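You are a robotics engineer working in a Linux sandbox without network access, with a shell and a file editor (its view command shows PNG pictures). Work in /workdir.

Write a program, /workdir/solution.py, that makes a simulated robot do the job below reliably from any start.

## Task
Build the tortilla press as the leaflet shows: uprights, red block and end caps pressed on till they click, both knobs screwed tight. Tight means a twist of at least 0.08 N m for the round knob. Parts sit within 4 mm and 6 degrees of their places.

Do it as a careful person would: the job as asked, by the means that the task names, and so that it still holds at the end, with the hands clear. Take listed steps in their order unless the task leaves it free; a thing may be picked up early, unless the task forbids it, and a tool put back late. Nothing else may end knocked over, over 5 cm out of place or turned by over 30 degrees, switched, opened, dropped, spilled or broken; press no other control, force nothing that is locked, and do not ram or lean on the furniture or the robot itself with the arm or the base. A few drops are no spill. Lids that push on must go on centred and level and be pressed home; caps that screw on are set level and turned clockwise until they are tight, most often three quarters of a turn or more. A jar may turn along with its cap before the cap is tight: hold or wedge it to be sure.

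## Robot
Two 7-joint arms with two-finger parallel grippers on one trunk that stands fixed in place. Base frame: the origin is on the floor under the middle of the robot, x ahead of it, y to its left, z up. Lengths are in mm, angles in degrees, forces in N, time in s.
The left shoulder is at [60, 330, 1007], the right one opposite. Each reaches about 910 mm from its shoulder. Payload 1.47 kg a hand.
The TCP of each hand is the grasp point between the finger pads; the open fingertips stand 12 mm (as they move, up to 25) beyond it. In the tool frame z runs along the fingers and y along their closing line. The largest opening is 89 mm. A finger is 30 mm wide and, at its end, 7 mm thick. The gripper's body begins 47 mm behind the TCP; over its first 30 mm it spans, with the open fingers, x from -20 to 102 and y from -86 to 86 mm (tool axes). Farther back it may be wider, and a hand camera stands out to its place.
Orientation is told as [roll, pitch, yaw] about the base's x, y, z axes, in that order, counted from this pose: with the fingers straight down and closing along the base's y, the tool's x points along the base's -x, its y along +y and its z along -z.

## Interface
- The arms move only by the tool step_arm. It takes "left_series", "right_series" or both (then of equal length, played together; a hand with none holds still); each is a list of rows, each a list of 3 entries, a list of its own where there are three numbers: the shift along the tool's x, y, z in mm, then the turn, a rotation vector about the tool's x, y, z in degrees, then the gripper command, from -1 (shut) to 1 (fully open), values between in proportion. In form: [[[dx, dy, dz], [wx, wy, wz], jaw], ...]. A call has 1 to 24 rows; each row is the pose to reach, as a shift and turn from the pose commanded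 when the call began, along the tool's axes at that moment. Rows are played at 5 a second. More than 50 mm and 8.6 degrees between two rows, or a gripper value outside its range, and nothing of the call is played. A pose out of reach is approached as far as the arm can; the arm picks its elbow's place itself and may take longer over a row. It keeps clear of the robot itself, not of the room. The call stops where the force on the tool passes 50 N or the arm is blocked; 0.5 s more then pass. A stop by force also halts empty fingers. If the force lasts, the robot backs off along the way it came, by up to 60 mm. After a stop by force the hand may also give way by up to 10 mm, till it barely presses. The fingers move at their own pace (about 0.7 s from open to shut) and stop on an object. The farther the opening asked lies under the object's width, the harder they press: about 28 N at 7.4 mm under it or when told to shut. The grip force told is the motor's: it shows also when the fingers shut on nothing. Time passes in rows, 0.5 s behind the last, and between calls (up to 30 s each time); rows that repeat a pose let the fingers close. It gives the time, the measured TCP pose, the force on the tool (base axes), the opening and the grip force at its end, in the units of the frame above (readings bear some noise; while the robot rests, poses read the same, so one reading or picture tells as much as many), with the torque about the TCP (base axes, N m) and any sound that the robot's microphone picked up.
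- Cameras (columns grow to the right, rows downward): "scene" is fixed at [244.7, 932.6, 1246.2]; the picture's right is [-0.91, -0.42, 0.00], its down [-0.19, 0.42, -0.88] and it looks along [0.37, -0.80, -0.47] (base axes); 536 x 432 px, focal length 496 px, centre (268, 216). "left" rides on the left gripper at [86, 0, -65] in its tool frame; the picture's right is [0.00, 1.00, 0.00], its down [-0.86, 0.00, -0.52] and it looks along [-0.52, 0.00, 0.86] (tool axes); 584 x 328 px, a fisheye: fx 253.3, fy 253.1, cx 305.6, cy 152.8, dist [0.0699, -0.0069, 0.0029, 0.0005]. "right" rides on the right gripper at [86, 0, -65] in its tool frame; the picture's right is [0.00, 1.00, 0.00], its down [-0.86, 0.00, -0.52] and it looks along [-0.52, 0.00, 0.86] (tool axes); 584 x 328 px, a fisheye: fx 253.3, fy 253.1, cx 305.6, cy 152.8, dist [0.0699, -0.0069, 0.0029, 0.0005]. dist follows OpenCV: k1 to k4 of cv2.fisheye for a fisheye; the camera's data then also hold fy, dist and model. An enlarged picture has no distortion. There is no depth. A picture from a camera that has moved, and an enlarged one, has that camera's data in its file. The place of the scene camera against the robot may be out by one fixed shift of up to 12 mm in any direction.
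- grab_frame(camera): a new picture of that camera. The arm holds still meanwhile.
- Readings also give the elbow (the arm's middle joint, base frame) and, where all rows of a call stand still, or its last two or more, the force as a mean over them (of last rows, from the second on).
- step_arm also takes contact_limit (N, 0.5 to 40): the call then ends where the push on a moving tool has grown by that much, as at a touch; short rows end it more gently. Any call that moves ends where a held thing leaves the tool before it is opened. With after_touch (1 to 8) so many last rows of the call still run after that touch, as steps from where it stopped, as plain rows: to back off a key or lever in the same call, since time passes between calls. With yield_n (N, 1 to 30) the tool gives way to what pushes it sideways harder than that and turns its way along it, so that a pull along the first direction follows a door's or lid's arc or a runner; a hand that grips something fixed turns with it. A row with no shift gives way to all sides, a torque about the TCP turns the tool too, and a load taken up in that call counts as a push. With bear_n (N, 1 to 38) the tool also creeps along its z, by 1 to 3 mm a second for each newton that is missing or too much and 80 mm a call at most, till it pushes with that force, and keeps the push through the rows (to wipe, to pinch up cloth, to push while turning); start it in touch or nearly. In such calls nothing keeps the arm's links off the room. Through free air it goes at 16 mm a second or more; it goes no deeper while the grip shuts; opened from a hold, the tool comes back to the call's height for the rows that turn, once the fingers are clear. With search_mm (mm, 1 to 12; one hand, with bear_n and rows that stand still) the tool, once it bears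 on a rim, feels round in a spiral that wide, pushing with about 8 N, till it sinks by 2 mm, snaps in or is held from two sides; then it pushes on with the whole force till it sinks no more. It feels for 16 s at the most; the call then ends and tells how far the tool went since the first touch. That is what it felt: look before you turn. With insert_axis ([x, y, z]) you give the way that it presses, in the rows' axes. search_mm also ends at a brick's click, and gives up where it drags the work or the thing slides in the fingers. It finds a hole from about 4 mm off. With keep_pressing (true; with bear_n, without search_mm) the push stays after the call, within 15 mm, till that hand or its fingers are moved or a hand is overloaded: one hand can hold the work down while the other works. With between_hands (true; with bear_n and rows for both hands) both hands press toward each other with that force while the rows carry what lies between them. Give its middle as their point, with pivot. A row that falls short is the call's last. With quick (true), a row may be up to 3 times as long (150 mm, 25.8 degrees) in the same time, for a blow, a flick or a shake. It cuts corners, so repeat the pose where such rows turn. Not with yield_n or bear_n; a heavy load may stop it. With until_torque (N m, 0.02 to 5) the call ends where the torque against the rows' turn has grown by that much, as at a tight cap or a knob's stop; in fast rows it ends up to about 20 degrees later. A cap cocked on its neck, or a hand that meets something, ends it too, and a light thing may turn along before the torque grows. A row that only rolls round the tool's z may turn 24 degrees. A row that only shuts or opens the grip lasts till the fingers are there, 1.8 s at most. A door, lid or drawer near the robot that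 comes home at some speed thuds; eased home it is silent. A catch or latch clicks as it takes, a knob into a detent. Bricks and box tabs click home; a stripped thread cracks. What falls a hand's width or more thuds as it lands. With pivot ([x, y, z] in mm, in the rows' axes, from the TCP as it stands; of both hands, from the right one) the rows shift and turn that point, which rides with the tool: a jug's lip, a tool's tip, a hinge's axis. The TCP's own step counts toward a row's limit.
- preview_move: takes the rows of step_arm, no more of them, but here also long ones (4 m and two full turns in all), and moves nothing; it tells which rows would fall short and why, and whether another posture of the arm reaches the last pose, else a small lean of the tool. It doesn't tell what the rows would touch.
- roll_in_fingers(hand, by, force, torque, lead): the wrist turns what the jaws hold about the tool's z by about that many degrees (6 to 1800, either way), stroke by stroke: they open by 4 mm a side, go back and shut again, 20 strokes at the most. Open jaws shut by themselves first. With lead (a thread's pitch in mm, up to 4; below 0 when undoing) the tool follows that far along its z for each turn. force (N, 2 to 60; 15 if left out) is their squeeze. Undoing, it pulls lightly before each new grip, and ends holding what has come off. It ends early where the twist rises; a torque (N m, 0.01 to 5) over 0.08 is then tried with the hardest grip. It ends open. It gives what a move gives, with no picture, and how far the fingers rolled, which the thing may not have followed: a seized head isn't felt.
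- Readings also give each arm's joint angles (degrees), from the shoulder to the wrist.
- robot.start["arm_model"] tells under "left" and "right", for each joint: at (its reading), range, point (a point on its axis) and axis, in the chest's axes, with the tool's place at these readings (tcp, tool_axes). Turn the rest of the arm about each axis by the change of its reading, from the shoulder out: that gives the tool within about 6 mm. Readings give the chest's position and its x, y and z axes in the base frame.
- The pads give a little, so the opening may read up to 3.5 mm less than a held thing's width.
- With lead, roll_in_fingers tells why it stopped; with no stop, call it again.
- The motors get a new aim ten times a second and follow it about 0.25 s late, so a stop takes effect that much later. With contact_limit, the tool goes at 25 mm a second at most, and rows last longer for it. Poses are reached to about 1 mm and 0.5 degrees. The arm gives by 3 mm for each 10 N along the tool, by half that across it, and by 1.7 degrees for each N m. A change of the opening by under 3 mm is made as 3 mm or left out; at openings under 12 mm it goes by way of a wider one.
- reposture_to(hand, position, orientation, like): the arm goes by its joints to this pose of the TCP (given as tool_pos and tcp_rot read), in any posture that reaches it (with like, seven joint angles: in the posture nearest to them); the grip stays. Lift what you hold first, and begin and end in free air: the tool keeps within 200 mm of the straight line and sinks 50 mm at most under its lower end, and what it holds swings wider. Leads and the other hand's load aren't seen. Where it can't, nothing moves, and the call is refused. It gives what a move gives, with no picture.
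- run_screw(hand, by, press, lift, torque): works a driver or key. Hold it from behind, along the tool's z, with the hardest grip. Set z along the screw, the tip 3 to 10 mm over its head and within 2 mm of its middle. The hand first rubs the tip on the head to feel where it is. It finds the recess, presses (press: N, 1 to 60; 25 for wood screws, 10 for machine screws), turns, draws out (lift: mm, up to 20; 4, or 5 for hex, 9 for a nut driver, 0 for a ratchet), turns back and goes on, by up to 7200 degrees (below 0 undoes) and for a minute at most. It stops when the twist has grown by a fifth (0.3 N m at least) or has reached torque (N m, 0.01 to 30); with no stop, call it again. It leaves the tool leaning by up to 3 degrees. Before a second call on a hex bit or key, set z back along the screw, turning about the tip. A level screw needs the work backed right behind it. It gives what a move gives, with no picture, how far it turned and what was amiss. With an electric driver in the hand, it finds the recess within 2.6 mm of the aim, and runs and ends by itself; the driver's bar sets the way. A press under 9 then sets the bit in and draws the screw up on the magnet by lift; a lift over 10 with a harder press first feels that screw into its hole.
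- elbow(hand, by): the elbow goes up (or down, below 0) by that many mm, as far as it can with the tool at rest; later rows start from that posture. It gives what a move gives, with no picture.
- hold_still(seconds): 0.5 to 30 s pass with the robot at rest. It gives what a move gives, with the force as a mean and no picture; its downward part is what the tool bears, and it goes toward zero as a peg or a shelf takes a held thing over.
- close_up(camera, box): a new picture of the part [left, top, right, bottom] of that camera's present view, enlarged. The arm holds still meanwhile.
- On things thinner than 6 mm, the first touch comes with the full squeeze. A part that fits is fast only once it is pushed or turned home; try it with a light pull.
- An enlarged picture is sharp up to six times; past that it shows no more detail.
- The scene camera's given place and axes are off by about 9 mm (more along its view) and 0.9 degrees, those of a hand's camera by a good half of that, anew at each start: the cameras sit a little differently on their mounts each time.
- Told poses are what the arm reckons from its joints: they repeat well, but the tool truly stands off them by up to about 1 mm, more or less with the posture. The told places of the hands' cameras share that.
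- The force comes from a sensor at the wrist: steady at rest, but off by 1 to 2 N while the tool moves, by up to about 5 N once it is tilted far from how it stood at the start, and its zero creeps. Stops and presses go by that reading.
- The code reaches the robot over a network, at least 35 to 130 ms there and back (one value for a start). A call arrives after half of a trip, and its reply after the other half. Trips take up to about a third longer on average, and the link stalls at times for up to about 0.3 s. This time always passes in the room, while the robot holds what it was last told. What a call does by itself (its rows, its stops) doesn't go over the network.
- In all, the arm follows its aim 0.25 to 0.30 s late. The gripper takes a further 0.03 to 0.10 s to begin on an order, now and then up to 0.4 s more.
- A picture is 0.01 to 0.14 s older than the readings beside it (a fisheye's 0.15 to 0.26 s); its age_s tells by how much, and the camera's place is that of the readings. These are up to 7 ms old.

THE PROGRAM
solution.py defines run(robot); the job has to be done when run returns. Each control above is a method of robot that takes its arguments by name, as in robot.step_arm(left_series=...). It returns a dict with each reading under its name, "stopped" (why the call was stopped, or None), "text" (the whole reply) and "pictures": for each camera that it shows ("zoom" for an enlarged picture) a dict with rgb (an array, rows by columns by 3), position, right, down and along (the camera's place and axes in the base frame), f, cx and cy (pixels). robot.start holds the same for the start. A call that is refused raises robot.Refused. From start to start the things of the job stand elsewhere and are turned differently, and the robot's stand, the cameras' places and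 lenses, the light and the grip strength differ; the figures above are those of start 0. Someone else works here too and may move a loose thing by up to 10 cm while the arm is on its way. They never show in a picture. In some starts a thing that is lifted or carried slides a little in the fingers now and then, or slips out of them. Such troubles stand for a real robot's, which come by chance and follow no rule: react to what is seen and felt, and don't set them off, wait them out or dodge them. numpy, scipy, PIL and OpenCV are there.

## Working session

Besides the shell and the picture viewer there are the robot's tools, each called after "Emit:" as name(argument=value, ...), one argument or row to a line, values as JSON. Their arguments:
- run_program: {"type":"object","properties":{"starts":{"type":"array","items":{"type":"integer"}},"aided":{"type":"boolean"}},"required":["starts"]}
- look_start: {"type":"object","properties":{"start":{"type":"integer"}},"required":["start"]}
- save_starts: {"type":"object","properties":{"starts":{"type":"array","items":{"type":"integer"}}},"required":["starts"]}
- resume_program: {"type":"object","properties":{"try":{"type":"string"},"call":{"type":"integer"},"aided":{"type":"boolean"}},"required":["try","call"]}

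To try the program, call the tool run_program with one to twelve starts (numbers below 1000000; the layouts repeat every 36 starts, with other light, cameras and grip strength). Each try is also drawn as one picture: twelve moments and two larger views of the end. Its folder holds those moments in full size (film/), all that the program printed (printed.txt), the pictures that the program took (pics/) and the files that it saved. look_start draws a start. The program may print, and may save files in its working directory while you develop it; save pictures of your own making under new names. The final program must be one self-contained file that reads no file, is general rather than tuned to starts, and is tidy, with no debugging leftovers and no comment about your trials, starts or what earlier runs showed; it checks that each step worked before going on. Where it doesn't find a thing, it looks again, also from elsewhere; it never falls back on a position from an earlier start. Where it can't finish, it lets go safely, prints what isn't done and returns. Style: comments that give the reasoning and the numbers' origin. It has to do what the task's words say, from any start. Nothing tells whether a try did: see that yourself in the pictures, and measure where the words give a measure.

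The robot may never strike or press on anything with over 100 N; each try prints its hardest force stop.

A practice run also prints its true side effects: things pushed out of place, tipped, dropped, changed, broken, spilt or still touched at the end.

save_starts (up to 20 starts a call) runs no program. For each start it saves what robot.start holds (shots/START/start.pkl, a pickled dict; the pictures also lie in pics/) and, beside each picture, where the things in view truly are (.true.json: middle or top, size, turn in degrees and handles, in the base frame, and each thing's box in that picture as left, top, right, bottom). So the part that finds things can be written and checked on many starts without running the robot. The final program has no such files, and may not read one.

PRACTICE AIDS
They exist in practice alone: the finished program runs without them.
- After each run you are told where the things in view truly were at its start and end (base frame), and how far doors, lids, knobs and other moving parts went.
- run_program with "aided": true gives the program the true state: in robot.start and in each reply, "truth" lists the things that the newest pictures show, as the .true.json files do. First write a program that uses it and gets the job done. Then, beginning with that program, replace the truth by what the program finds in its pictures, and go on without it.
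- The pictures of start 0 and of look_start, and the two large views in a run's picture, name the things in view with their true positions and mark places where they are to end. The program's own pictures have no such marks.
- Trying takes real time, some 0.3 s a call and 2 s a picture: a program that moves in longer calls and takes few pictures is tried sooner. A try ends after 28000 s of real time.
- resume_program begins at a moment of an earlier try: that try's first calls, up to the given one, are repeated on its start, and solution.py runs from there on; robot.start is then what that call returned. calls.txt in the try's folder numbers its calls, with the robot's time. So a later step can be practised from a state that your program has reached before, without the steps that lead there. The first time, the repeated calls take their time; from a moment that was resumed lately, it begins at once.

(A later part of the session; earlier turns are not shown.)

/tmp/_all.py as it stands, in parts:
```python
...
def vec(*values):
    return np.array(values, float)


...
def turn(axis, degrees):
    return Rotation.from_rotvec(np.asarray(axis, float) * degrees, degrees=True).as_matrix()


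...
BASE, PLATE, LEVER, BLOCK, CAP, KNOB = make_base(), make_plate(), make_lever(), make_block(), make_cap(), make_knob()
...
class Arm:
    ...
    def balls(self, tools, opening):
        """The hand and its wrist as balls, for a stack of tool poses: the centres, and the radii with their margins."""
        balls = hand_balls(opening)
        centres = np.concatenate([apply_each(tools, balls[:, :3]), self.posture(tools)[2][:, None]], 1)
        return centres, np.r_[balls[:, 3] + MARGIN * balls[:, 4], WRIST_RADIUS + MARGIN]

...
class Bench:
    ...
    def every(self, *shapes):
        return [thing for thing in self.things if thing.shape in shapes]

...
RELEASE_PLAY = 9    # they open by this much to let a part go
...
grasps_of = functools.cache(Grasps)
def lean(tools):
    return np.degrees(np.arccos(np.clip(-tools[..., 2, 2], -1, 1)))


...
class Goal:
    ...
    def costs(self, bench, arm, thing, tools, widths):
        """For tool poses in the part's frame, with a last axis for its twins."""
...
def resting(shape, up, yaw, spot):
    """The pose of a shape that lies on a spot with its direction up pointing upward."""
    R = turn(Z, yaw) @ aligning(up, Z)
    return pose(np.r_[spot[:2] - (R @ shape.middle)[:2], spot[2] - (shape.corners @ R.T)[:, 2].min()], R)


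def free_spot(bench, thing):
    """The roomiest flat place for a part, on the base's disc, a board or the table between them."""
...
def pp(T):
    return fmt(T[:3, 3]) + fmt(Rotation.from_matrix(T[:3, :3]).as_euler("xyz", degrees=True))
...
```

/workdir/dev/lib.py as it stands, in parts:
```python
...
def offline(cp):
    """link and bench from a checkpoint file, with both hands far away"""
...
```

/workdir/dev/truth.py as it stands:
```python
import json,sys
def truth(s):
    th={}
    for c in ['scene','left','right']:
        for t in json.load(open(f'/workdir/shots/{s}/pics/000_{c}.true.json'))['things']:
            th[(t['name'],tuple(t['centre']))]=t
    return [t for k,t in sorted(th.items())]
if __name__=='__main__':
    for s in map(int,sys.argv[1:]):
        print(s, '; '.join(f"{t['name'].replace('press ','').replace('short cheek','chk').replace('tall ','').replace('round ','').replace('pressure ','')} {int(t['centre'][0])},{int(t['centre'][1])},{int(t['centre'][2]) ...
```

```bash
cd /workdir; python3 dev/pics.py 043 800732 1440 1720; awk '$2>1525 && $2<1600' runs/043_start800732/calls.txt | awk '{printf "%s:%s:%s ", $1,$2,substr($4,1,5)}'; echo; cat src/g_plan.py
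```

```text
#900 1454s p959 553,-15 f493 | #907 1468s p967 670,199 f871 | #911 1471s p971 671,203 f745 | #923 1492s p983 654,161 f820 | #924 1492s p984 512,10 f504 | #928 1495s p988 599,69 f1227 | #929 1495s p989 525,8 f619 | #968 1548s p1029 554,-500 f330 | #972 1551s p1033 545,-510 f324 | #981 1562s p1042 564,-496 f438 | #985 1568s p1046 559,-511 f434 | #990 1580s p1051 549,-486 f438 | #994 1595s p1055 559,-21 f483 | #999 1603s p1060 460,-138 f370 | #1007 1614s p1068 680,-144 f377 | #1011 1618s p1073 460,76 f377 | #1015 1622s p1077 684,75 f411 | #1023 1644s p1085 458,302 f371 | #1027 1648s p1089 679,303 f370 | #1031 1652s p1093 458,532 f372 | #1035 1656s p1097 678,532 f368 | #1040 1673s p1102 483,148 f426 | #1045 1678s p1107 475,161 f426 | #1050 1691s p1112 496,153 f426 | #1056 1703s p1118 440,237 f370 | #1060 1706s p1123 540,96 f373 | #1064 1719s p1127 461,-138 f370 | 
947:1525.6:step_ 948:1526.6:step_ 949:1527.6:step_ 950:1528.6:step_ 951:1529.6:step_ 952:1530.6:step_ 953:1531.6:step_ 954:1532.6:step_ 955:1533.6:step_ 956:1534.6:step_ 957:1535.6:step_ 958:1536.7:step_ 959:1537.8:step_ 960:1538.7:step_ 961:1539.5:previ 962:1539.6:previ 963:1540.6:step_ 964:1545.0:repos 965:1545.1:previ 966:1546.9:step_ 967:1548.0:hold_ 968:1548.1:close 969:1548.2:previ 970:1550.2:step_ 971:1551.2:hold_ 972:1551.3:close 973:1552.5:step_ 974:1554.1:step_ 975:1555.6:step_ 976:1557.3:step_ 977:1557.6:previ 978:1558.9:step_ 979:1561.1:step_ 980:1562.1:hold_ 981:1562.2:close 982:1562.5:previ 983:1566.8:step_ 984:1568.0:hold_ 985:1568.0:close 986:1573.4:previ 987:1578.4:step_ 988:1579.2:step_ 989:1580.3:hold_ 990:1580.4:close 991:1590.6:previ 992:1594.0:step_ 993:1595.1:hold_ 994:1595.2:close 995:1595.4:previ 


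# ----------------------------------------------------------------------------
# Choosing a grasp, and a place to lay a part down where one grasp will not do
# ----------------------------------------------------------------------------
LEAN_LIMIT = 62     # beyond this the wrist comes down to the table
REGRASP_COST = 5    # all costs are about 1 for what is a little awkward
APPROACH = 36.0     # the fingers come and go along their length over this distance
RELEASE_PLAY = 9    # they open by this much to let a part go
SKEWS = tuple(itertools.product((0, -12, 12, -24, 24, -36, 36, -45, 45), (0, -10, 10)))


class Grasps:
    """All ways to hold a shape, as tool poses in its frame; [k, t] is way k on its twin t."""

    def __init__(self, shape):
        rows = []
        for axis, width, points in shape.holds:
            tip = tip_reach(width)
            pad = np.array([(x, width / 2 - 1.2, tip - z)
                            for x in np.arange(-13.5, 14, 3) for z in np.arange(1.5, 39, 3)])
            balls = hand_balls(width + 8)
            angles, sides = range(0, 360, 15), (1, -1)
            if shape is KNOB:       # its twins hold the other angles about its axis already, and so its other side
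                angles, sides = ([0], sides) if axis[2] else (angles, [1])
            for point, a, past, side in itertools.product(points, angles, (-6, -3, 0, 3, 6.5, 12, 18), sides):
                z = turn(axis, a) @ np.roll(axis, 1)
                G = pose(point + (past - tip) * z, np.array([np.cross(side * axis, z), side * axis, z]).T)
                gaps = np.maximum(shape.distance(apply(G, pad)), shape.distance(apply(G, pad * (1, -1, 1))))
                touching = apply(G, pad[gaps < 0] * (1, 0, 1))
                area = 9 * len(touching)
                if area < 80 or (shape.distance(apply(G, balls[:, :3])) - balls[:, 3] - 4 * balls[:, 4]).min() < 3:
                    continue
                contact = touching.mean(0)
                # Two pads of 28 N at a friction of 0.5 hold 28 N mm for each mm that the contact spreads.
                spread = np.linalg.norm(touching - contact, axis=1).mean()
                strain = 0.01 * shape.grams * (np.linalg.norm(contact - shape.middle) + 5) / (28 * spread)
                contact, cost = apply(inv(G), contact), 250 / area + 4 * strain
                if shape is KNOB:   # near the pads' edge, a small slide squeezes it out; end to end, it lies aslant
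                    cost += abs(contact[0]) / 8 + 3 * axis[2]
                rows.append((G, width, area, contact, cost))
        tools, self.widths, self.areas, self.contacts, self.costs = map(np.array, zip(*rows))
        self.tools = np.array(shape.twins)[None] @ tools[:, None]


grasps_of = functools.cache(Grasps)


def lean(tools):
    return np.degrees(np.arccos(np.clip(-tools[..., 2, 2], -1, 1)))


def arm_cost(arm, tools, lean_limit=LEAN_LIMIT):
    """Grows as the hand leans, the arm nears its full length or folds up, and the last joint nears its stop."""
    stretch, roll, wrist = arm.posture(tools)
    cost = (lean(tools) / 45) ** 2 + (np.maximum(np.abs(roll) - 120, 0) / 40) ** 2
    cost += (np.maximum(stretch - 0.86, 0) / 0.06) ** 2 + (np.maximum(0.5 - stretch, 0) / 0.1) ** 2
    cost += (np.maximum(-arm.sign * wrist[..., 1] - 0.5 * (wrist[..., 0] - 250), 0) / 80) ** 2     # across the trunk
    cost += (np.maximum(290 - np.hypot(wrist[..., 0], 0.7 * wrist[..., 1]), 0) / 25) ** 2           # close before it
    if arm.other.busy:  # seen from above, the two arms have to stay apart from the shoulders to the hands
        def outline(arm, tools):
            hub = tools[..., :2, 3] - WRIST_BACK * tools[..., :2, 2]
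            return hub[..., None, :] + np.linspace(0, 0.7, 6)[:, None] * (arm.shoulder[:2] - hub)[..., None, :]

        between = outline(arm, tools)[..., None, :] - outline(arm.other, arm.other.pose)
        apart = np.linalg.norm(between, axis=-1).min((-1, -2))
        cost += (np.maximum(210 - apart, 0) / 20) ** 2
    return np.where((lean(tools) > lean_limit) | (stretch > 0.99) | (stretch < 0.36), np.inf, cost)


def hand_cost(bench, arm, tools, widths, play, thing, lean_limit=LEAN_LIMIT, way_in=None):
    """The cost of each tool pose with the fingers open by play round the thing, and of getting there
    along the fingers. The thing itself is left out; with way_in, the shut hand also comes that way."""
    cost = arm_cost(arm, tools, lean_limit)
    if way_in is not None:
        cost = np.maximum(cost, arm_cost(arm, pose(-way_in) @ tools, lean_limit))
    for width in np.unique(widths):
        room = np.full(len(tools), FAR)
        moves = [(width, 0 * Z, 0)] + [(width + play, 0 * Z, back) for back in (0, APPROACH / 2, APPROACH)]
        for opening, offset, back in moves + ([] if way_in is None else [(width, -way_in, 0)]):
            left = np.flatnonzero((widths == width) & np.isfinite(cost) & (room > 1.5))
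            if len(left):
                there = pose(offset) @ tools[left] @ pose((0, 0, -back))
                room[left] = np.minimum(room[left], bench.hand_room(arm, there, opening, [thing]))
        cost += np.where(widths != width, 0, np.where(room > 1.5, 2.5 / np.maximum(room, 1), np.inf))
    return cost


class Goal:
    """A pose for a part, the way in which it gets there, how far the hand may lean there,
    and the point of the part that the hand's camera should see meanwhile."""

    def __init__(self, T, way_in=-20 * Z, lean_limit=LEAN_LIMIT, watch=None):
        self.T, self.way_in, self.lean_limit, self.watch = T, way_in, lean_limit, watch

    def costs(self, bench, arm, thing, tools, widths):
        """For tool poses in the part's frame, with a last axis for its twins."""
        stack, widths = (self.T @ tools).reshape(-1, 4, 4), np.repeat(widths, tools.shape[-3])
        cost = hand_cost(bench, arm, stack, widths, RELEASE_PLAY, thing, self.lean_limit, self.way_in)
        if self.watch is not None:
            point = apply(self.T, self.watch)
            sight = np.einsum("nji,nj->ni", stack[:, :3, :3], point - stack[:, :3, 3]) - CAMERA_MOUNT[:3, 3]
            # The camera sees from -5 to 68 degrees off the fingers' line.
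            off_axis = np.abs(np.degrees(np.arctan2(-sight[:, 0], sight[:, 2])) - 32)
            cost += np.minimum((np.maximum(off_axis - 32, 0) / 5) ** 2, 4)
            spot, eyes = point - self.way_in, (stack @ CAMERA_MOUNT)[:, :3, 3] - self.way_in
            cost += 2 * ~in_sight(eyes, spot, bench.screens([thing], spot))
        return cost.reshape(tools.shape[:-2])


def resting(shape, up, yaw, spot):
    """The pose of a shape that lies on a spot with its direction up pointing upward."""
    R = turn(Z, yaw) @ aligning(up, Z)
    return pose(np.r_[spot[:2] - (R @ shape.middle)[:2], spot[2] - (shape.corners @ R.T)[:, 2].min()], R)


def free_spot(bench, thing):
    """The roomiest flat place for a part, on the base's disc, a board or the table between them."""
    spots = [bench.press[:3, 3]]
    for board in bench.every(PLATE_BOARD, LEVER_BOARD):
        inset = min(thing.shape.radius, 70) + 5
        spots += [apply(board.T, (x, y, 0)) for x in np.linspace(inset - 165, 165 - inset, 9)
                  for y in np.linspace(inset - 120, 120 - inset, 7)]
    spots = np.array(spots)
    flats = bench.every(PLATE_BOARD, LEVER_BOARD, BASE)
    room = bench.room(spots + 15 * Z, flats + [thing], table=False) - thing.shape.radius
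    for board in flats:
        for low, high in board.shape.boxes[1:]:
            fitting = apply(board.T, (low + high) / 2)
            room = np.minimum(room, np.linalg.norm(spots - fitting, axis=1) - 25 - thing.shape.radius)
    # Both the part's own side and a point 540 mm ahead, where a hand can lean every way, are near.
    handy = vec(540, np.clip(thing.middle[1], -330, 330), 0)
    return spots[np.argmax(np.minimum(room, 60) - 0.15 * np.linalg.norm((spots - handy)[:, :2], axis=1))]


def stopovers(bench, thing):
    """The poses in which a part can be laid on the free spot. A long one may fit there only some ways round."""
    shape, spot = thing.shape, free_spot(bench, thing)
    # One grip turns a part by 90 degrees, and a knob on its head needs 107. Let go level, it sinks by the rest itself.
    ups = shape.rests + [Y] * int(shape is KNOB and thing.T[2, 2] < -0.5)
    poses = np.array([resting(shape, up, yaw, spot) for up in ups
                      for yaw in (range(0, 360, 30) if abs(up[2]) < 1 or len(shape.twins) < 24 else [0])])
    room = bench.room(apply_each(poses, shape.samples[::2, :3]) + 5 * Z, [thing]).min(1)
    return [Goal(T) for T in poses[room >= min(room.max(), 3)]]


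def pick_options(bench, arm, thing, skew=(0, 0)):
    """For each way to hold the thing: the cost of taking it so, the tool pose and the opening to come with.
    skew turns the hand out of true, about the vertical and about the level line along the pads;
    the shutting fingers then turn the part. That is a last resort, as it may shove what lies beside it."""
    grasps = grasps_of(thing.shape)
    count, twins = grasps.tools.shape[:2]
    tools, widths = (thing.T @ grasps.tools).reshape(-1, 4, 4), np.repeat(grasps.widths, twins)
    plays = [(16, 0), (9, 1.5)]
    if any(skew):
        contacts = np.einsum("nij,nj->ni", tools[:, :3, :3], np.repeat(grasps.contacts, twins, 0)) + tools[:, :3, 3]
        R = turn(Z, skew[0]) @ turn(unit(np.cross(Z, tools[:, :3, 1])), skew[1])
        tools[:, :3, 3] = contacts + np.einsum("nij,nj->ni", R, tools[:, :3, 3] - contacts)
        tools[:, :3, :3] = R @ tools[:, :3, :3]
        plays = [(14 + 0.75 * abs(skew[0]) + 0.3 * abs(skew[1]), 2 + 0.1 * abs(skew[0]) + 0.2 * abs(skew[1]))]
    costs = np.array([hand_cost(bench, arm, tools, widths, play, thing) + extra for play, extra in plays])
    best = costs.min(0).reshape(count, twins).argmin(1) + twins * np.arange(count)
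    openings = widths + np.array(plays)[costs.argmin(0), 0]
    # A tilt of 10 degrees raises one pad by 6 mm, and turned fingers would push the end of a part away.
    unsafe = grasps.areas < 80 + 12 * abs(skew[1])
    if skew[0]:
        off_middle = np.linalg.norm(contacts[best] - thing.middle, axis=1)
        unsafe |= off_middle > thing.shape.radius - 14 - 18 * np.tan(np.radians(abs(skew[0])))
    cost = np.where(unsafe, np.inf, costs.min(0)[best] + grasps.costs)
    return cost, tools[best], openings[best], grasps.tools.reshape(-1, 4, 4)[best]


class Plan:
    def __init__(self, cost, arm, thing, tool, opening, grasp, width, goal):
        self.cost, self.arm, self.thing, self.opening, self.width, self.goal = cost, arm, thing, opening, width, goal
        self.tool = inv(thing.T) @ tool     # where the tool goes, in the part's frame
        self.in_hand = inv(grasp)           # where the part then is, in the tool frame


def plan_move(bench, arms, things, goal, shun=(), stops=True, skews=((0, 0),)):
    """The cheapest first move of one of the things toward the goal, with up to two stopovers; or None.
    shun: tool poses that have failed."""
    grasps = grasps_of(things[0].shape)
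    picks = functools.cache(functools.partial(pick_options, bench))

    def place_costs(place, thing):
        return np.array([place.costs(bench, arm, thing, grasps.tools, grasps.widths).min(1) for arm in arms])

    def cheapest(things, targets):
        plans = []
        for thing, (a, arm), skew in itertools.product(things, enumerate(arms), skews):
            cost, tools, openings, holds = picks(arm, thing, skew)
            for failed in shun:     # a trace over 2.9 is a turn of under 18 degrees
                cost = cost + 6 * (np.einsum("nij,ij->n", tools[:, :3, :3], failed[:3, :3]) > 2.9)
            for place, costs, rest in targets:
                k = np.argmin(cost + costs[a])
                plans.append(Plan(cost[k] + costs[a, k] + rest, arm, thing, tools[k], openings[k],
                                  holds[k], grasps.widths[k], place))
        return min(plans, key=lambda plan: plan.cost)

    direct = (goal, place_costs(goal, things[0] if len(things) == 1 else None), 0)
    plan = cheapest(things, [direct])
    if plan.cost > REGRASP_COST + 4 and stops:
        thing = min(things, key=lambda thing: min(picks(arm, thing, skew)[0].min() for arm in arms for skew in skews))
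        places = stopovers(bench, thing)
        costs = np.array([place_costs(place, thing) for place in places])
        rest = (costs + direct[1] + grasps.costs).min((1, 2)) + REGRASP_COST
        hops = np.array([(costs + c + grasps.costs).min((1, 2)) for c in costs]) + REGRASP_COST
        targets = [direct, *zip(places, costs, np.minimum(rest, (hops + rest).min(1)))]
        plan = min(plan, cheapest([thing], targets), key=lambda plan: plan.cost)
    return plan if np.isfinite(plan.cost) else None


# ----------------------------------------------------------------------------
# Pushing a part to where it can be taken. The hand reaches far only by leaning outward, and it can
# lean only along its pads; so a far part has to point at the robot. Others lie too close together.
# ----------------------------------------------------------------------------
def slide(thing, point, way):
    """The poses, 5 mm apart, of a lying part whose point is pushed along a level way, for as long as the finger
    stays within 40 degrees of square to its side. It bears on its corners, so the friction of the table
    acts as if it were gathered on a ring through them."""
    T, ring = thing.T, thing.shape.radius
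    for pushed in range(0, 90, 5):
        before, touch = thing.shape.distance(apply(inv(T), point + np.outer((pushed - 5, pushed), way)))
        if before - touch < 5 * np.cos(np.radians(40)):
            return
        middle = apply(T, thing.shape.middle)
        lever = (point + pushed * way - middle) * (1, 1, 0)
        shift = 5 * (ring ** 2 * way + lever * (lever @ way)) / (ring ** 2 + lever @ lever)
        T = pose(middle + shift, turn(Z, np.degrees(np.cross(lever, shift)[2]) / ring ** 2)) @ pose(-middle) @ T
        yield T


def dropped(bench, shape, T):
    """A part that has been pushed off its prop comes to lie flat on the table."""
    up = max(np.r_[T[:3, :3].T, -T[:3, :3].T], key=lambda axis: axis[2])
    flat = pose(T[:3, 3], aligning(up, Z) @ T[:3, :3])
    flat = shifted(flat, (bench.table - apply(flat, shape.corners)[:, 2].min()) * Z)
    return flat if bench.room(apply(flat, shape.samples[:, :3]), table=False).min() > 0 else T


def push_lines(thing):
    """Points on the sides of a part, at half of its height there, with level ways to push them."""
    shape, axes = thing.shape, thing.T[:3, :3].T
    sizes = np.ptp(shape.corners, axis=0)
    for normal, along in itertools.permutations(np.argsort(np.abs(axes[:, 2]))[:2]):
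        for side, offset in itertools.product((-1, 1), {0, 11 - sizes[along] / 2, sizes[along] / 2 - 11}):
            point = thing.middle + side * sizes[normal] / 2 * axes[normal] + offset * axes[along]
            for bearing in (0, -22, 22):
                yield point, turn(Z, heading(-side * axes[normal]) + bearing) @ X


def push_tools(arm, thing, point, way):
    """Tool poses, upright or leaning outward, with the shut fingertips 5 mm short of a point
    and at least 6 mm under the top of the part."""
    out, balls = heading(point - arm.shoulder), hand_balls(0)
    leans = [(0, 0), *itertools.product((25, 45, 58), (-30, 0, 30))]
    tools = np.array([pose(point + up * Z, hand_rotation(out + bearing + twist, tilt * turn(Z, out + bearing) @ -Y))
                      for up in (3, -1) for tilt, bearing in leans for twist in (90, 180, 270)])
    lowest = (balls[:, :3] @ tools[:, 2, :3].T - balls[:, 3:4]).min(0)
    tools[:, :3, 3] -= np.c_[tip_reach(0) * tools[:, :2, 2], lowest]
    for _ in range(40):
        close = (thing.shape.distance(apply_each(inv(thing.T) @ tools, balls[:, :3])) - balls[:, 3]).min(1) < 5
        tools[close, :3, 3] -= 1.5 * way
    return tools[~close]


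def hardship(bench, arms, thing):
    """The cost of the best grasp. If there is none, a hundred times the share of its length that an arm would need."""
    cost, grasps = min(min(pick_options(bench, arm, thing)[0].min() for arm in arms), 130), grasps_of(thing.shape)
    arm = min(arms, key=lambda arm: np.linalg.norm(arm.shoulder - thing.middle))
    for width in np.unique(grasps.widths) if cost > 99 else ():
        tools = (thing.T @ grasps.tools[grasps.widths == width]).reshape(-1, 4, 4)
        tools = tools[lean(tools) < LEAN_LIMIT]
        stretch = np.maximum(arm.posture(tools)[0], 0.99)
        cost = 100 * stretch[bench.hand_room(arm, tools, width + RELEASE_PLAY, [thing]) > 1.5].min(initial=cost / 100)
    return cost


def plan_push(bench, arms, things):
    """The push that best helps to take one of the things. Returns the hardship after it, and None or the push:
    the arm, the thing, the tool's pose before it, the tool's shift, and where the thing should end."""
    def finger_costs(bench, arm, tools):
        return np.where(bench.hand_room(arm, tools, 0) > 2.5, arm_cost(arm, tools), np.inf)

    options = [(np.inf, np.inf, None)]
    for thing in things:
        rest, outline = Bench(), np.r_[thing.shape.corners, thing.shape.samples[::2, :3]]
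        rest.table, rest.things = bench.table, [other for other in bench.things if other is not thing]
        heights, before = apply(thing.T, outline)[:, 2], hardship(bench, arms, thing)
        if np.ptp(heights) > 45:    # on end, it would topple
            continue
        # What it lies on may touch its foot, so only the part of it above that needs room.
        outline = outline[heights > heights.min() + 3]
        least = min(rest.room(apply(thing.T, outline)).min() - 1, 2)
        for (point, way), arm in itertools.product(push_lines(thing), arms):
            tools = push_tools(arm, thing, point, way)
            costs, steps = finger_costs(rest, arm, tools), []
            for k, T in enumerate(slide(thing, point, way)):
                shift = 5 * (k + 2) * way
                costs = np.maximum(costs, finger_costs(rest, arm, pose(shift) @ tools))
                if not np.isfinite(costs).any() or rest.room(apply(T, outline)).min() < least:
                    break
                steps.append((costs.min() / 2 + k / 10, tools[costs.argmin()], shift, T))
            for cost, tool, shift, T in steps[:2:-3]:
                T = dropped(rest, thing.shape, T)
                after = hardship(rest, arms, Thing(thing.shape, T))
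                if after < before - 3:
                    options.append((after + cost, after, (arm, thing, tool, shift, T)))
    return min(options, key=lambda option: option[0])[1:]
```

```bash
cd /workdir; python3 dev/sheet.py 043 800732 360 1029 1033 1042 1046 1051; sed -n 1,100p src/c_parts.py
```

```text
# ----------------------------------------------------------------------------
# The kit. All sizes were measured on enlarged pictures of the parts.
# The press frame lies in the middle of the base's top, x toward the tall posts.
# As the leaflet shows, the pins go in along +y, from the side of the plate's stud.
# ----------------------------------------------------------------------------
BASE_HEIGHT = 34.0
MORTISE_DEPTH = 22.0
HINGE_X = 105.0                 # the cheeks stand at -105, the posts at +105
CHEEK_Y, POST_Y = 32.0, 25.0    # middles of the mortises
PLATE_HINGE_Z, LEVER_HINGE_Z = 27.2, 71.2


def kit_part(shape, colour, symmetry, rests, holds, grams, perches=()):
    """symmetry: how many turns about z leave it the same. rests: its directions that can point up
    while it lies safely; perches: those in which it may be found, but is not to be set down.
    holds: (closing axis, width, points to grip about) for the fingers."""
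    shape.colour, shape.rests, shape.perches, shape.holds, shape.grams = colour, rests, perches, holds, grams
    shape.twins = [pose(rotation=turn(Z, 360 * k / symmetry)) for k in range(symmetry)]
    return shape.done()


def make_base():
    s = Shape("base", 5)
    s.box((-140, -85, -BASE_HEIGHT), (140, 85, 0), weight=0.6)
    for x, y in ((-HINGE_X, CHEEK_Y), (-HINGE_X, -CHEEK_Y), (HINGE_X, POST_Y), (HINGE_X, -POST_Y)):
        for side in (-1, 1):
            s.line(vec(x - 18.4, y + side * 9.4, 0), vec(x + 18.4, y + side * 9.4, 0), Z, -side * FLAT * Y, 0, 2, HOLE)
            s.line(vec(x + side * 18.4, y - 9.4, 0), vec(x + side * 18.4, y + 9.4, 0), Z, -side * FLAT * X, 0, 2, HOLE)
    s.ring(vec(0, 0, 0.2), Z, 68, FLAT)
    for a in range(0, 360, 30):
        s.spot("pale", turn(Z, a) @ vec(55, 0, 0), Z)
    return kit_part(s, "wood", 1, [Z], [], 1000)


def make_upright(name, length, hole_z):
    """Origin in the middle; the hole is at the +z end and runs along y."""
    s = Shape(name, 3)
    s.box((-18, -9, -length / 2), (18, 9, length / 2), 1.0, colour="brown")
    for side in (-1, 1):
        s.hole(vec(0, side * 9, hole_z + MORTISE_DEPTH - length / 2), side * Y, 5.9)
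    # Held 45 mm or more over its foot, it can go 10 mm into the mortise with the fingers clear.
    points = [vec(0, 0, z - length / 2) for z in np.arange(length - 12, 20, -11)]
    perches = [Z, -Z, turn(Z, 30) @ Y, turn(Z, -30) @ Y]     # on end, or propped on the edge of a board
    return kit_part(s, "brown", 2, [Y, X], [(X, 36, points), (Y, 18, points)], 0.42 * length, perches)


def add_stud(s, x, y, z):
    s.rod(x, y, z, z + 11, 3, kind=METAL, colour="steel")
    s.ring(vec(x, y, z + 11), Z, 3, rounding=0.6, kind=METAL)
    s.spot("steel", vec(x, y, z + 11), Z, 6)


def make_plate():
    """Origin in the middle of the underside; the rib's tongue points along -x."""
    s = Shape("plate", 5)
    s.box((-75, -75, 0), (75, 75, 14), 0.5, colour="wood")
    s.box((-120, -22, 14), (60, 22, 38), 0.7, colour="wood")
    s.hole(vec(-15, 0, 38), Z, 5.4, 2)
    for side in (-1, 1):
        s.hole(vec(-HINGE_X, side * 22, PLATE_HINGE_Z), side * Y, 5.7)
    add_stud(s, 45, -53, 14)
    # Slab and rib together balance at x = -11.
    return kit_part(s, "wood", 1, [Z], [(Y, 44, [vec(-11, 0, 26)])], 300)


def make_lever():
    """Origin in the middle of the bar; the hole is at the +x end."""
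    s = Shape("lever", 5)
    s.box((-127.5, -15, -13), (127.5, 15, 13), 1.0, colour="wood")
    for side in (-1, 1):
        s.hole(vec(112.5, side * 15, 0), side * Y, 5.9)
    add_stud(s, -110.3, 0, 13)
    points = [vec(x, 0, 0) for x in (0, -20, 20)]
    return kit_part(s, "wood", 1, [Z], [(Y, 30, points), (Z, 26, points)], 120, [Y, -Y])


def make_block():
    """Origin at the root of its peg. It can balance on the peg, or tip over it to one side."""
    s = Shape("block", 3)
    s.box((-28, -16, 0), (28, 16, 20), 1.0, colour="red")
    s.rod(0, 0, -13, 0, 5, 0.5)
    perches = [Z, turn(X, -48) @ Z, turn(Y, 29) @ Z]
    holds = [(Y, 32, [vec(x, 0, 10) for x in (0, -14, 14)]), (X, 56, [vec(0, 0, 10)])]
    return kit_part(s, "red", 2, [-Z, Y, X], holds, 25, perches)


def make_pin(name, length):
    """Origin under the head; the shaft runs along +z."""
    s = Shape(name, 2.5)
    s.box((-10, -10, -16), (10, 10, 0), 1.5, colour="black")
    s.rod(0, 0, 0, length, 5, kind=METAL, colour="steel")
    s.ring(vec(0, 0, length), Z, 5, rounding=1, weight=2, kind=METAL)
    points = [vec(0, 0, z) for z in (-10, -14, -18, -22)]
    return kit_part(s, "black", 4, [X], [(X, 20, points)], 60)


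def make_cap():
    """Origin at the mouth of its bore; the body lies along +z."""
```

View /tmp/sheet.png

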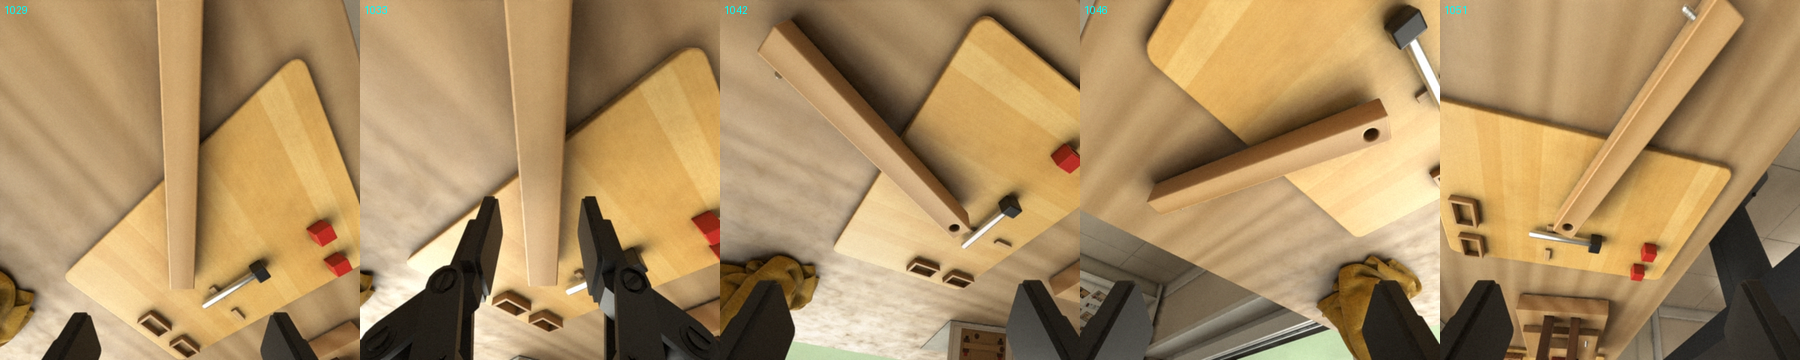

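```bash
cd /workdir; for r in 041 042; do grep "checkpoint" runs/${r}_start62/log.txt | awk '{printf "%s ", $3}' | cut -c1-200; echo; done; for r in 041 042; do grep "^#20 \|^#150 \|^#151 \|^#400 \|^#401 " runs/${r}_start62/calls_log.txt | cut -c1-200; done; for r in 036 038; do grep "checkpoint" runs/${r}_start20/log.txt | awk '{printf "%s ", $3}' | cut -c1-200; echo; done; sed -n 190,251p src/c_parts.py
```

```text
288 308 354 407 454 503 548 603 777 821 833 902 964 998 1012 1055 1091 1132 1164 1191 1239 1259 1282 1301 1321 1341 1373 1466 1768 

286 306 352 408 454 501 547 590 699 745 757 833 846 877 891 933 945 985 997 1024 1036 1068 1090 1110 1133 1161 1225 1255 1359 1408 1433 1471 1513 

#20 t=23.1 step_arm {'left_series': 14} l p=[535.9, 15.3, 1003.6] r=[0.2, 15.2, -180.0] F=[-0.5, 0.1, -0.7] M=[-0.03, -0.11, 0.0] o=88.8 g=0.1 q=[104, 43, -89, 102, 42, 66, 8]
#150 t=234.9 step_arm {'right_series': 7} r p=[791.3, -293.7, 886.6] r=[0.0, -30.0, -30.1] F=[-0.4, 0.7, -1.1] M=[-0.13, -0.13, -0.03] o=88.8 g=0.0 q=[12, 41, -8, 81, -22, 36, -127]
#151 t=236.0 hold_still {'seconds': 0.5}
#400 t=627.6 step_arm {'left_series': 2} l p=[589.5, 87.8, 844.0] r=[0.3, -0.1, -90.2] F=[-3.7, 1.5, 16.7] M=[0.09, 0.14, 0.01] o=0.0 g=22.6 q=[28, 29, -4, 99, 2, 52, 113] || heard: snap
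#401 t=628.6 step_arm {'left_series': 2} l p=[589.3, 87.7, 844.2] r=[0.3, -0.1, -90.2] F=[-0.8, 0.3, 11.8] M=[0.01, 0.07, 0.04] o=0.0 g=22.2 q=[28, 29, -4, 99, 2, 52, 113]
#20 t=23.2 step_arm {'left_series': 14} l p=[536.4, 14.6, 1004.6] r=[0.2, 15.1, -179.5] F=[-0.2, 0.1, -0.6] M=[-0.03, -0.05, -0.01] o=88.8 g=0.0 q=[104, 43, -89, 101, 42, 66, 8]
#150 t=228.1 preview_move {'right_series': 13} || right hand would fall short: row 10, 11, 12, 13 (row 10: joint 7 at its end (1 is at the shoulder); short by 1.0 mm and 3.0 degrees; another posture o
#151 t=230.6 step_arm {'right_series': 3} r p=[740.0, -198.7, 979.3] r=[0.0, -15.0, 45.0] F=[0.3, 1.0, -0.1] M=[-0.13, 0.04, -0.02] o=88.8 g=0.0 q=[8, 36, 0, 68, 10, 64, 140]
#400 t=620.6 step_arm {'left_series': 2} l p=[589.7, 87.9, 844.1] r=[0.5, -0.2, -90.6] F=[-0.4, 0.1, 12.5] M=[0.07, 0.02, 0.03] o=0.0 g=21.5 q=[28, 29, -4, 99, 3, 52, 112]
#401 t=621.6 step_arm {'left_series': 2} l p=[589.6, 87.8, 844.1] r=[0.5, -0.2, -90.6] F=[0.9, -0.3, 9.6] M=[0.01, -0.02, 0.03] o=0.0 g=22.1 q=[28, 29, -4, 99, 3, 52, 112]
279 315 363 402 456 534 549 594 638 679 692 729 743 776 790 834 850 925 937 965 977 1002 1029 1050 1082 1107 1135 1155 1258 1281 1301 1340 1438 

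275 315 363 415 471 522 537 581 625 668 681 748 761 804 825 866 882 925 937 964 976 1006 1033 1053 1075 1100 1132 1153 1250 1273 1293 1331 1372 

CAMERA_MOUNT = pose((86, 0, -65), np.array([Y, unit(vec(-0.855, 0, -0.519)), unit(vec(-0.519, 0, 0.855))]).T)
FULL_OPENING = 88.8


def tip_reach(opening):
    """How far the fingertips stand beyond the TCP: they swing on 55 mm links."""
    return np.sqrt(55 ** 2 - (opening / 2 - 8.9) ** 2) - 30


def knuckle(opening):
    """(y, z) of the outer corner of a finger's linkage."""
    table = (0, 22, 53, 89)
    return np.interp(opening, table, (52, 63, 76, 87)), np.interp(opening, table, (-37, -43, -52, -68))


def hand_shape(opening, whole=False):
    """The parts of the hand that stand in its own camera's view; or the whole of it, with camera and wrist."""
    s, half, tip = Shape("hand"), opening / 2, tip_reach(opening)
    for side in (-1, 1):
        for x, y0, y1, z0, z1 in ((15, 0, 7, -40, 0), (8, 7, 13, -45, -7), (14, 3, 20, -75, -39),
                                  (12, 15, 45, -75, -48)):
            low, high = sorted((side * (half + y0), side * (half + y1)))
            s.box((-x, low, tip + z0), (x, high, tip + z1), weight=0)
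    s.box((-25, -55, -150), (19, 55, -49), weight=0)
    if whole:
        s.box((-30, -55, -150), (30, 55, -52), weight=0)
        s.box((70, -18, -95), (110, 18, -52), weight=0)
        s.box((-55, -20, -150), (80, 20, -88), weight=0)
        s.box((-42, -42, -330), (42, 42, -150), weight=0)
    return s.done()


def make_fingertips():
    """The outline of the open pads as the hand's own camera sees it: the tip and the far side of each."""
    s, half, tip = Shape("fingertips", 1.5), FULL_OPENING / 2, tip_reach(FULL_OPENING) - 2.1
    for side in (-1, 1):
        s.line(vec(-10, side * half, tip), vec(10, side * half, tip), -side * Y, -FLAT * Z, kind=HOLE)
        s.line(vec(-14.5, side * half, tip - 5), vec(-14.5, side * half, tip - 22), -side * Y, FLAT * X, kind=HOLE)
        s.box((-14, side * (half + 3) - 2, tip - 40), (14, side * (half + 3) + 2, tip - 1), weight=0)
    return s.done()


FINGERTIPS = make_fingertips()


def hand_balls(opening):
    """The hand as balls: x, y, z, radius, and the share of a safety margin that each needs.
    The pads are known best and have to come closest."""
    half, tip = opening / 2, tip_reach(opening)
    corner_y, corner_z = knuckle(opening)
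    finger = [(x, half + 3.5, tip - z, 3.5, 0) for x in (-11.5, -4, 4, 11.5) for z in (3.5, 11, 19, 27, 36)]
    finger += [(0, half + 6.5, tip - z, 6.5, 0.1) for z in (13, 22, 31, 40)]
    finger += [(x, half + y, tip - z, 7.5, 0.2) for x in (-6, 6) for y, z in ((12, 46), (21, 53), (29, 60))]
    finger += [(0, corner_y - 8, corner_z - 2, 9, 0.4),
               (0, (corner_y + half + 21) / 2, (corner_z + tip - 62) / 2, 9, 0.4)]
    balls = finger + [(x, -y, z, r, share) for x, y, z, r, share in finger]
    balls += [(x, y, -59, 13, 0.4) for x in (-8, 15) for y in (-40, -20, 0, 20, 40)]
    balls += [(0, y, z, r, 1) for y in (-25, 0, 25) for z, r in ((-85, 30), (-120, 36))]
    balls += [(-43, 0, z, 20, 1) for z in (-112, -138)]
    balls += [(90, 0, -72, 21, 0.6), (68, 0, -94, 11, 1), (50, 0, -108, 11, 1)]
    balls += [(0, 0, z, 43, 1) for z in (-160, -195, -230, -260)]
    return np.array(balls)
```

```bash
cd /workdir; ls runs/038_start20 | grep "block\|lever"; cat > /tmp/t3.py <<'E'
exec(open('/workdir/dev/lib.py').read())
os.chdir('/tmp')
link,bench=offline(glob.glob('/workdir/runs/038_start20/cp_*the_block.json')[0])
lever,=bench.every(LEVER); print(pp(lever.T)); R=link.arms[1]
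g=grasps_of(LEVER); print(len(g.widths))
spot=free_spot(bench,lever); print(spot)
for roll in (36,38,40,119,121,123):
    T=resting(LEVER,turn(X,roll)@Z,0,vec(500,-900,740))
    tools=(T@g.tools)[:,0]
    out=[]
    for k in np.flatnonzero((lean(tools)<64)&(np.abs(g.tools[:,0,0,3])<1)&(np.abs(g.tools[:,0,0,2])<0.01)&(tools[:,0,0]>0)):
        w=g.widths[k]; c,r=R.balls(tools[k:k+1],w+RELEASE_PLAY); h=(c[0,:,2]-r-740); c0,r0=R.balls(tools[k:k+1],w)
        out.append(f"w{w} lean{lean(tools[k]):.0f} area{g.areas[k]} cost{g.costs[k]:.1f} room{h.min():.1f}(ball {h.argmin()}) tips{h[:28].min():.1f}/{(c0[0,:,2]-r0-740).min():.1f}")
    print(roll); print('  '+'\n  '.join(o for o in out if 'lean3' not in o and 'lean2' not in o and 'lean40' not in o))
E
python3 /tmp/t3.py
```

```text
cp_0825_taken_block.json
cp_0866_the_block.json
cp_0882_taken_lever.json
cp_0925_the_lever.json
cp_1331_the_levers_knob.json
cp_1372_setting_plate_and_lever_straight.json
ov_112_inspect_lever.jpg
ov_227_inspect_block.jpg
ov_821_pick_block.jpg
ov_834_compare_block.jpg
ov_839_compare_block.jpg
ov_878_pick_lever.jpg
ov_897_compare_lever.jpg
ov_902_compare_lever.jpg
[551 -502.3 763.6][0.1 0.4 49]
953
[ 520.68016762 -431.07912035  750.11736005]
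36
  w26 lean54 area270 cost1.3 room3.4(ball 30) tips3.7/4.9
  w26 lean54 area360 cost1.0 room1.7(ball 30) tips1.9/3.2
  w26 lean54 area450 cost0.8 room-0.1(ball 30) tips0.2/1.4
  w26 lean54 area540 cost0.7 room-1.9(ball 30) tips-1.6/-0.3
  w26 lean54 area630 cost0.6 room-3.9(ball 30) tips-3.7/-2.4
  w26 lean54 area810 cost0.5 room-7.2(ball 30) tips-6.9/-5.6
  w26 lean54 area900 cost0.4 room-10.7(ball 30) tips-10.4/-9.2
38
  w26 lean52 area270 cost1.3 room4.9(ball 20) tips4.9/8.1
  w26 lean52 area360 cost1.0 room3.0(ball 20) tips3.0/6.3
  w26 lean52 area450 cost0.8 room1.2(ball 20) tips1.2/4.4
  w26 lean52 area540 cost0.7 room-0.7(ball 20) tips-0.7/2.6
  w26 lean52 area630 cost0.6 room-2.8(ball 20) tips-2.8/0.4
  w26 lean52 area810 cost0.5 room-6.2(ball 20) tips-6.2/-3.0
  w26 lean52 area900 cost0.4 room-9.9(ball 20) tips-9.9/-6.7
40
  w26 lean50 area270 cost1.3 room6.1(ball 20) tips6.1/9.2
  w26 lean50 area360 cost1.0 room4.1(ball 20) tips4.1/7.2
  w26 lean50 area450 cost0.8 room2.2(ball 20) tips2.2/5.3
  w26 lean50 area540 cost0.7 room0.3(ball 20) tips0.3/3.4
  w26 lean50 area630 cost0.6 room-2.0(ball 20) tips-2.0/1.1
  w26 lean50 area810 cost0.5 room-5.5(ball 20) tips-5.5/-2.4
  w26 lean50 area900 cost0.4 room-9.4(ball 20) tips-9.4/-6.3
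119
  w30 lean61 area180 cost1.8 room-9.6(ball 30) tips-1.5/-7.6
  w30 lean61 area270 cost1.3 room-11.1(ball 30) tips-2.9/-9.1
  w30 lean61 area360 cost1.0 room-12.6(ball 30) tips-4.4/-10.5
  w30 lean61 area450 cost0.8 room-14.0(ball 30) tips-5.8/-12.0
  w30 lean61 area540 cost0.7 room-15.7(ball 30) tips-7.5/-13.7
  w30 lean61 area720 cost0.5 room-18.4(ball 30) tips-10.2/-16.3
  w30 lean61 area720 cost0.5 room-21.3(ball 30) tips-13.1/-19.2
121
  w30 lean59 area180 cost1.8 room-6.0(ball 30) tips-0.3/-4.1
  w30 lean59 area270 cost1.3 room-7.5(ball 30) tips-1.8/-5.6
  w30 lean59 area360 cost1.0 room-9.1(ball 30) tips-3.4/-7.2
  w30 lean59 area450 cost0.8 room-10.6(ball 30) tips-4.9/-8.7
  w30 lean59 area540 cost0.7 room-12.4(ball 30) tips-6.7/-10.5
  w30 lean59 area720 cost0.5 room-15.3(ball 30) tips-9.6/-13.4
  w30 lean59 area720 cost0.5 room-18.4(ball 30) tips-12.7/-16.5
123
  w30 lean57 area180 cost1.8 room-2.3(ball 30) tips0.9/-0.6
  w30 lean57 area270 cost1.3 room-4.0(ball 30) tips-0.8/-2.2
  w30 lean57 area360 cost1.0 room-5.6(ball 30) tips-2.4/-3.9
  w30 lean57 area450 cost0.8 room-7.3(ball 30) tips-4.0/-5.5
  w30 lean57 area540 cost0.7 room-9.2(ball 30) tips-5.9/-7.4
  w30 lean57 area720 cost0.5 room-12.2(ball 30) tips-8.9/-10.4
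  w30 lean57 area720 cost0.5 room-15.4(ball 30) tips-12.2/-13.7
```

```bash
cd /workdir; n=0; for d in runs/03[1568]_* runs/04[12]_*; do [ -f $d/log.txt ] && n=$((n+1)); done; echo runs $n; cat runs/03[1568]_*/log.txt runs/04[12]_*/log.txt | grep "^TROUBLE" | sed -E "s/^TROUBLE //; s/^(the (first |second )?[a-z' ]*(cheek|post|plate|pin|block|lever|cap|knob)|setting [a-z ]*straight|finding the kit) (the|a|no) /\5 /" | sort | uniq -c | sort -rn | head -32
```

```text
runs 46sed: -e expression #1, char 149: invalid reference \5 on 's' command's RHS
```

```bash
cd /workdir; sed -n 1,94p src/d_vision.py; sed -n 100,135p src/c_parts.py
```

```text
# ----------------------------------------------------------------------------
# Pictures, and fitting a shape's edges to them
# ----------------------------------------------------------------------------
class View:
    """An enlarged picture of a hand's camera: a plain pinhole picture."""

    def __init__(self, picture, arm):
        self.arm, self.opening = arm, arm.opening  # DEBUG
        self.arm, self.tool = arm, arm.pose
        self.hands = [(hand_shape(arm.opening), arm.pose), (hand_shape(arm.other.opening, True), arm.other.pose)]
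        axes = np.array([picture["right"], picture["down"], picture["along"]], float).T
        self.camera = pose(picture["position"], Rotation.from_matrix(axes).as_matrix()) @ arm.mount_error
        self.told = self.camera @ inv(arm.mount_error)  # DEBUG
        self.focal, self.centre = picture["f"], vec(picture["cx"], picture["cy"]) - 0.5
        self.rgb = np.asarray(picture["rgb"])
        self.size = vec(*self.rgb.shape[1::-1])

    def project(self, points):
        q = apply(inv(self.camera), points)
        return q[..., :2] / np.maximum(q[..., 2:], 1) * self.focal + self.centre

    def shows(self, points, border=3, screens=()):
        """Which points are in the picture and behind neither a hand nor one of the screens."""
        uv, eye = self.project(points), self.camera[:3, 3]
        seen = ((uv > border) & (uv < self.size - 1 - border)).all(1)
        seen[seen] = in_sight(points[seen], eye, self.hands, 1.5) & in_sight(points[seen], eye, screens)
        return seen

    def blurred(self, sigma):
        return blur(self, round(2 * np.log2(sigma)))

    def colours(self):
        """How well each pixel matches each of COLOURS, 0 to 255. The camera's cast is taken out with the
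        white of the base's disc, and brightness is told against the wood in the picture. The hue, from
        red (0) to yellow (1), stays the same under the white sheen that glossy faces take on."""
        r, g, b = (self.blurred(1) / self.arm.white).transpose(2, 0, 1) + 1
        hue, vivid = (g - b) / np.maximum(r - b, 3), (r - b) / r
        wood = ramp(hue, 0.4, 0.47) * ramp(vivid, 0.12, 0.22)
        bright = r / (np.median(r[wood > 0.8]) if (wood > 0.8).mean() > 0.03 else 125)
        hole_width = 2 * int(0.04 * self.focal) + 1     # a 12 mm hole, from 150 mm or farther
        around = cv2.morphologyEx(r, cv2.MORPH_CLOSE, np.ones((hole_width, hole_width), np.uint8))
        pale = ramp(vivid, 0.22, 0.12) * ramp(bright, 0.42, 0.6)
        maps = {"wood": wood * ramp(vivid, 0.56, 0.46) * ramp(bright, 0.6, 0.85),
                "yellow": ramp(hue, 0.54, 0.59) * ramp(vivid, 0.33, 0.42),
                "brown": ramp(hue, 0.47, 0.41) * ramp(bright, 0.95, 0.75) * ramp(vivid, 0.02, 0.12)
                         * np.maximum(ramp(hue, 0.12, 0.2), ramp(vivid, 0.5, 0.35)),
                "red": ramp(hue, 0.24, 0.16) * ramp(vivid, 0.25, 0.42) * ramp(bright, 0.3, 0.5),
                "black": ramp(vivid, 0.25, 0.14) * ramp(bright, 0.6, 0.42),
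                "pale": pale, "steel": ramp(vivid, 0.26, 0.14),
                "hole": ramp(r / around, 0.8, 0.55), "gaudy": ramp(vivid, 0.6, 0.68), "tinted": wood}
        return (255 * np.dstack([maps[name] for name in COLOURS])).astype(np.uint8)


@functools.lru_cache(12)     # a fit takes three degrees of blur, from up to four pictures
def blur(view, level):
    return cv2.GaussianBlur(view.rgb.astype(np.float32), (0, 0), 2 ** (level / 2))


def in_sight(points, eye, screens, grow=-0.3):
    """Which points have none of the screens, each a shape and its pose, between them and the eye."""
    seen = np.ones(len(points), bool)
    for shape, T in screens:
        back = inv(T)
        seen[seen] = ~shape.hides(apply(back, points[seen]), apply(back, eye), grow)
    return seen


def ramp(x, nought, one):
    return np.clip((x - nought) / (one - nought), 0, 1)


def sample(image, uv):
    uv = np.clip(uv, -1e4, 1e4).astype(np.float32)
    return cv2.remap(image, uv[..., 0], uv[..., 1], cv2.INTER_LINEAR, borderMode=cv2.BORDER_REPLICATE)


def contrast(slope):
    """The strength of a relative change of colour. Shadows change only the brightness, so hue counts more."""
    bright = slope.mean(-1, keepdims=True)
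    return np.sqrt(bright[..., 0] ** 2 + 4 * ((slope - bright) ** 2).sum(-1))


class Body:
    """A rigid group of (shape, place) that is to be fitted. Its pose T may be off by spread: three lengths
    and three angles, along and about the given axes. screens: what may stand before it.
    views: pictures of its own, in place of the common ones."""

    def __init__(self, members, T, spread, screens=(), axes=AXES, views=()):
        self.members, self.start, self.T, self.screens, self.views = members, T, T, list(screens), views
        both = block_diag(axes, axes)
        self.prior = both @ np.diag(1 / np.square(spread)) @ both.T
    """Origin at the mouth of its bore; the body lies along +z."""
    s = Shape("cap", 2)
    s.box((-10, -10, 0), (10, 10, 18), 1.0, colour="red")
    s.hole(vec(0, 0, 0), -Z, 5.5)
    points = [vec(0, 0, z) for z in (10, 14, 18, 22)]
    return kit_part(s, "red", 4, [X, Z, -Z], [(X, 20, points)], 8)


def make_knob():
    """Origin at the mouth of its thread. On its side it leans on head and foot, 17 degrees off level;
    with its neck on a board's edge, about as much the other way."""
    s = Shape("knob", 2)
    s.rod(0, 0, 0, 15, 9, colour="brown")
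    s.rod(0, 0, 19, 30, 15, colour="brown")
    s.rods[-1] = (vec(0, 0, 24.5), 15, 7.5)     # the solid head includes its cone and its rounded top
    s.ring(vec(0, 0, 0), -Z, 9)
    s.ring(vec(0, 0, 19), -Z, 15)
    s.ring(vec(0, 0, 32), Z, 15, rounding=3)
    s.hole(vec(0, 0, 0), -Z, 3.3, 0.5)
    s.spot("brown", vec(0, 0, 32), Z, 4)
    # Held with a corner of the pads, it can be taken and laid down by a hand that leans far.
    holds = [(X, width, [vec(0, y, z) for y in (0, -9, 9)]) for width, z in ((30, 25), (18, 7))]
    holds.append((Z, 32, [vec(0, y, 16) for y in (0, -9, 9)]))      # for when it has rolled against a wall
    return kit_part(s, "brown", 24, [Z, -Z, turn(X, -73) @ Z], holds, 10, [turn(X, -107) @ Z])


def make_board(name, fittings):
    """A 330 x 240 mm tray, origin in the middle of its top, with its low frames and rests."""
    s = Shape(name, 8)
    s.box((-165, -120, -10), (165, 120, 0), 1.0)
    for x, y in itertools.product(np.linspace(-150, 150, 7), np.linspace(-105, 105, 5)):
        s.spot("yellow", vec(x, y, 0), Z)
    for x, y, length, width, height in fittings:
        s.box((x - length / 2, y - width / 2, 0), (x + length / 2, y + width / 2, height), weight=2)
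    return kit_part(s, "yellow", 1, [Z], [], 0)
```

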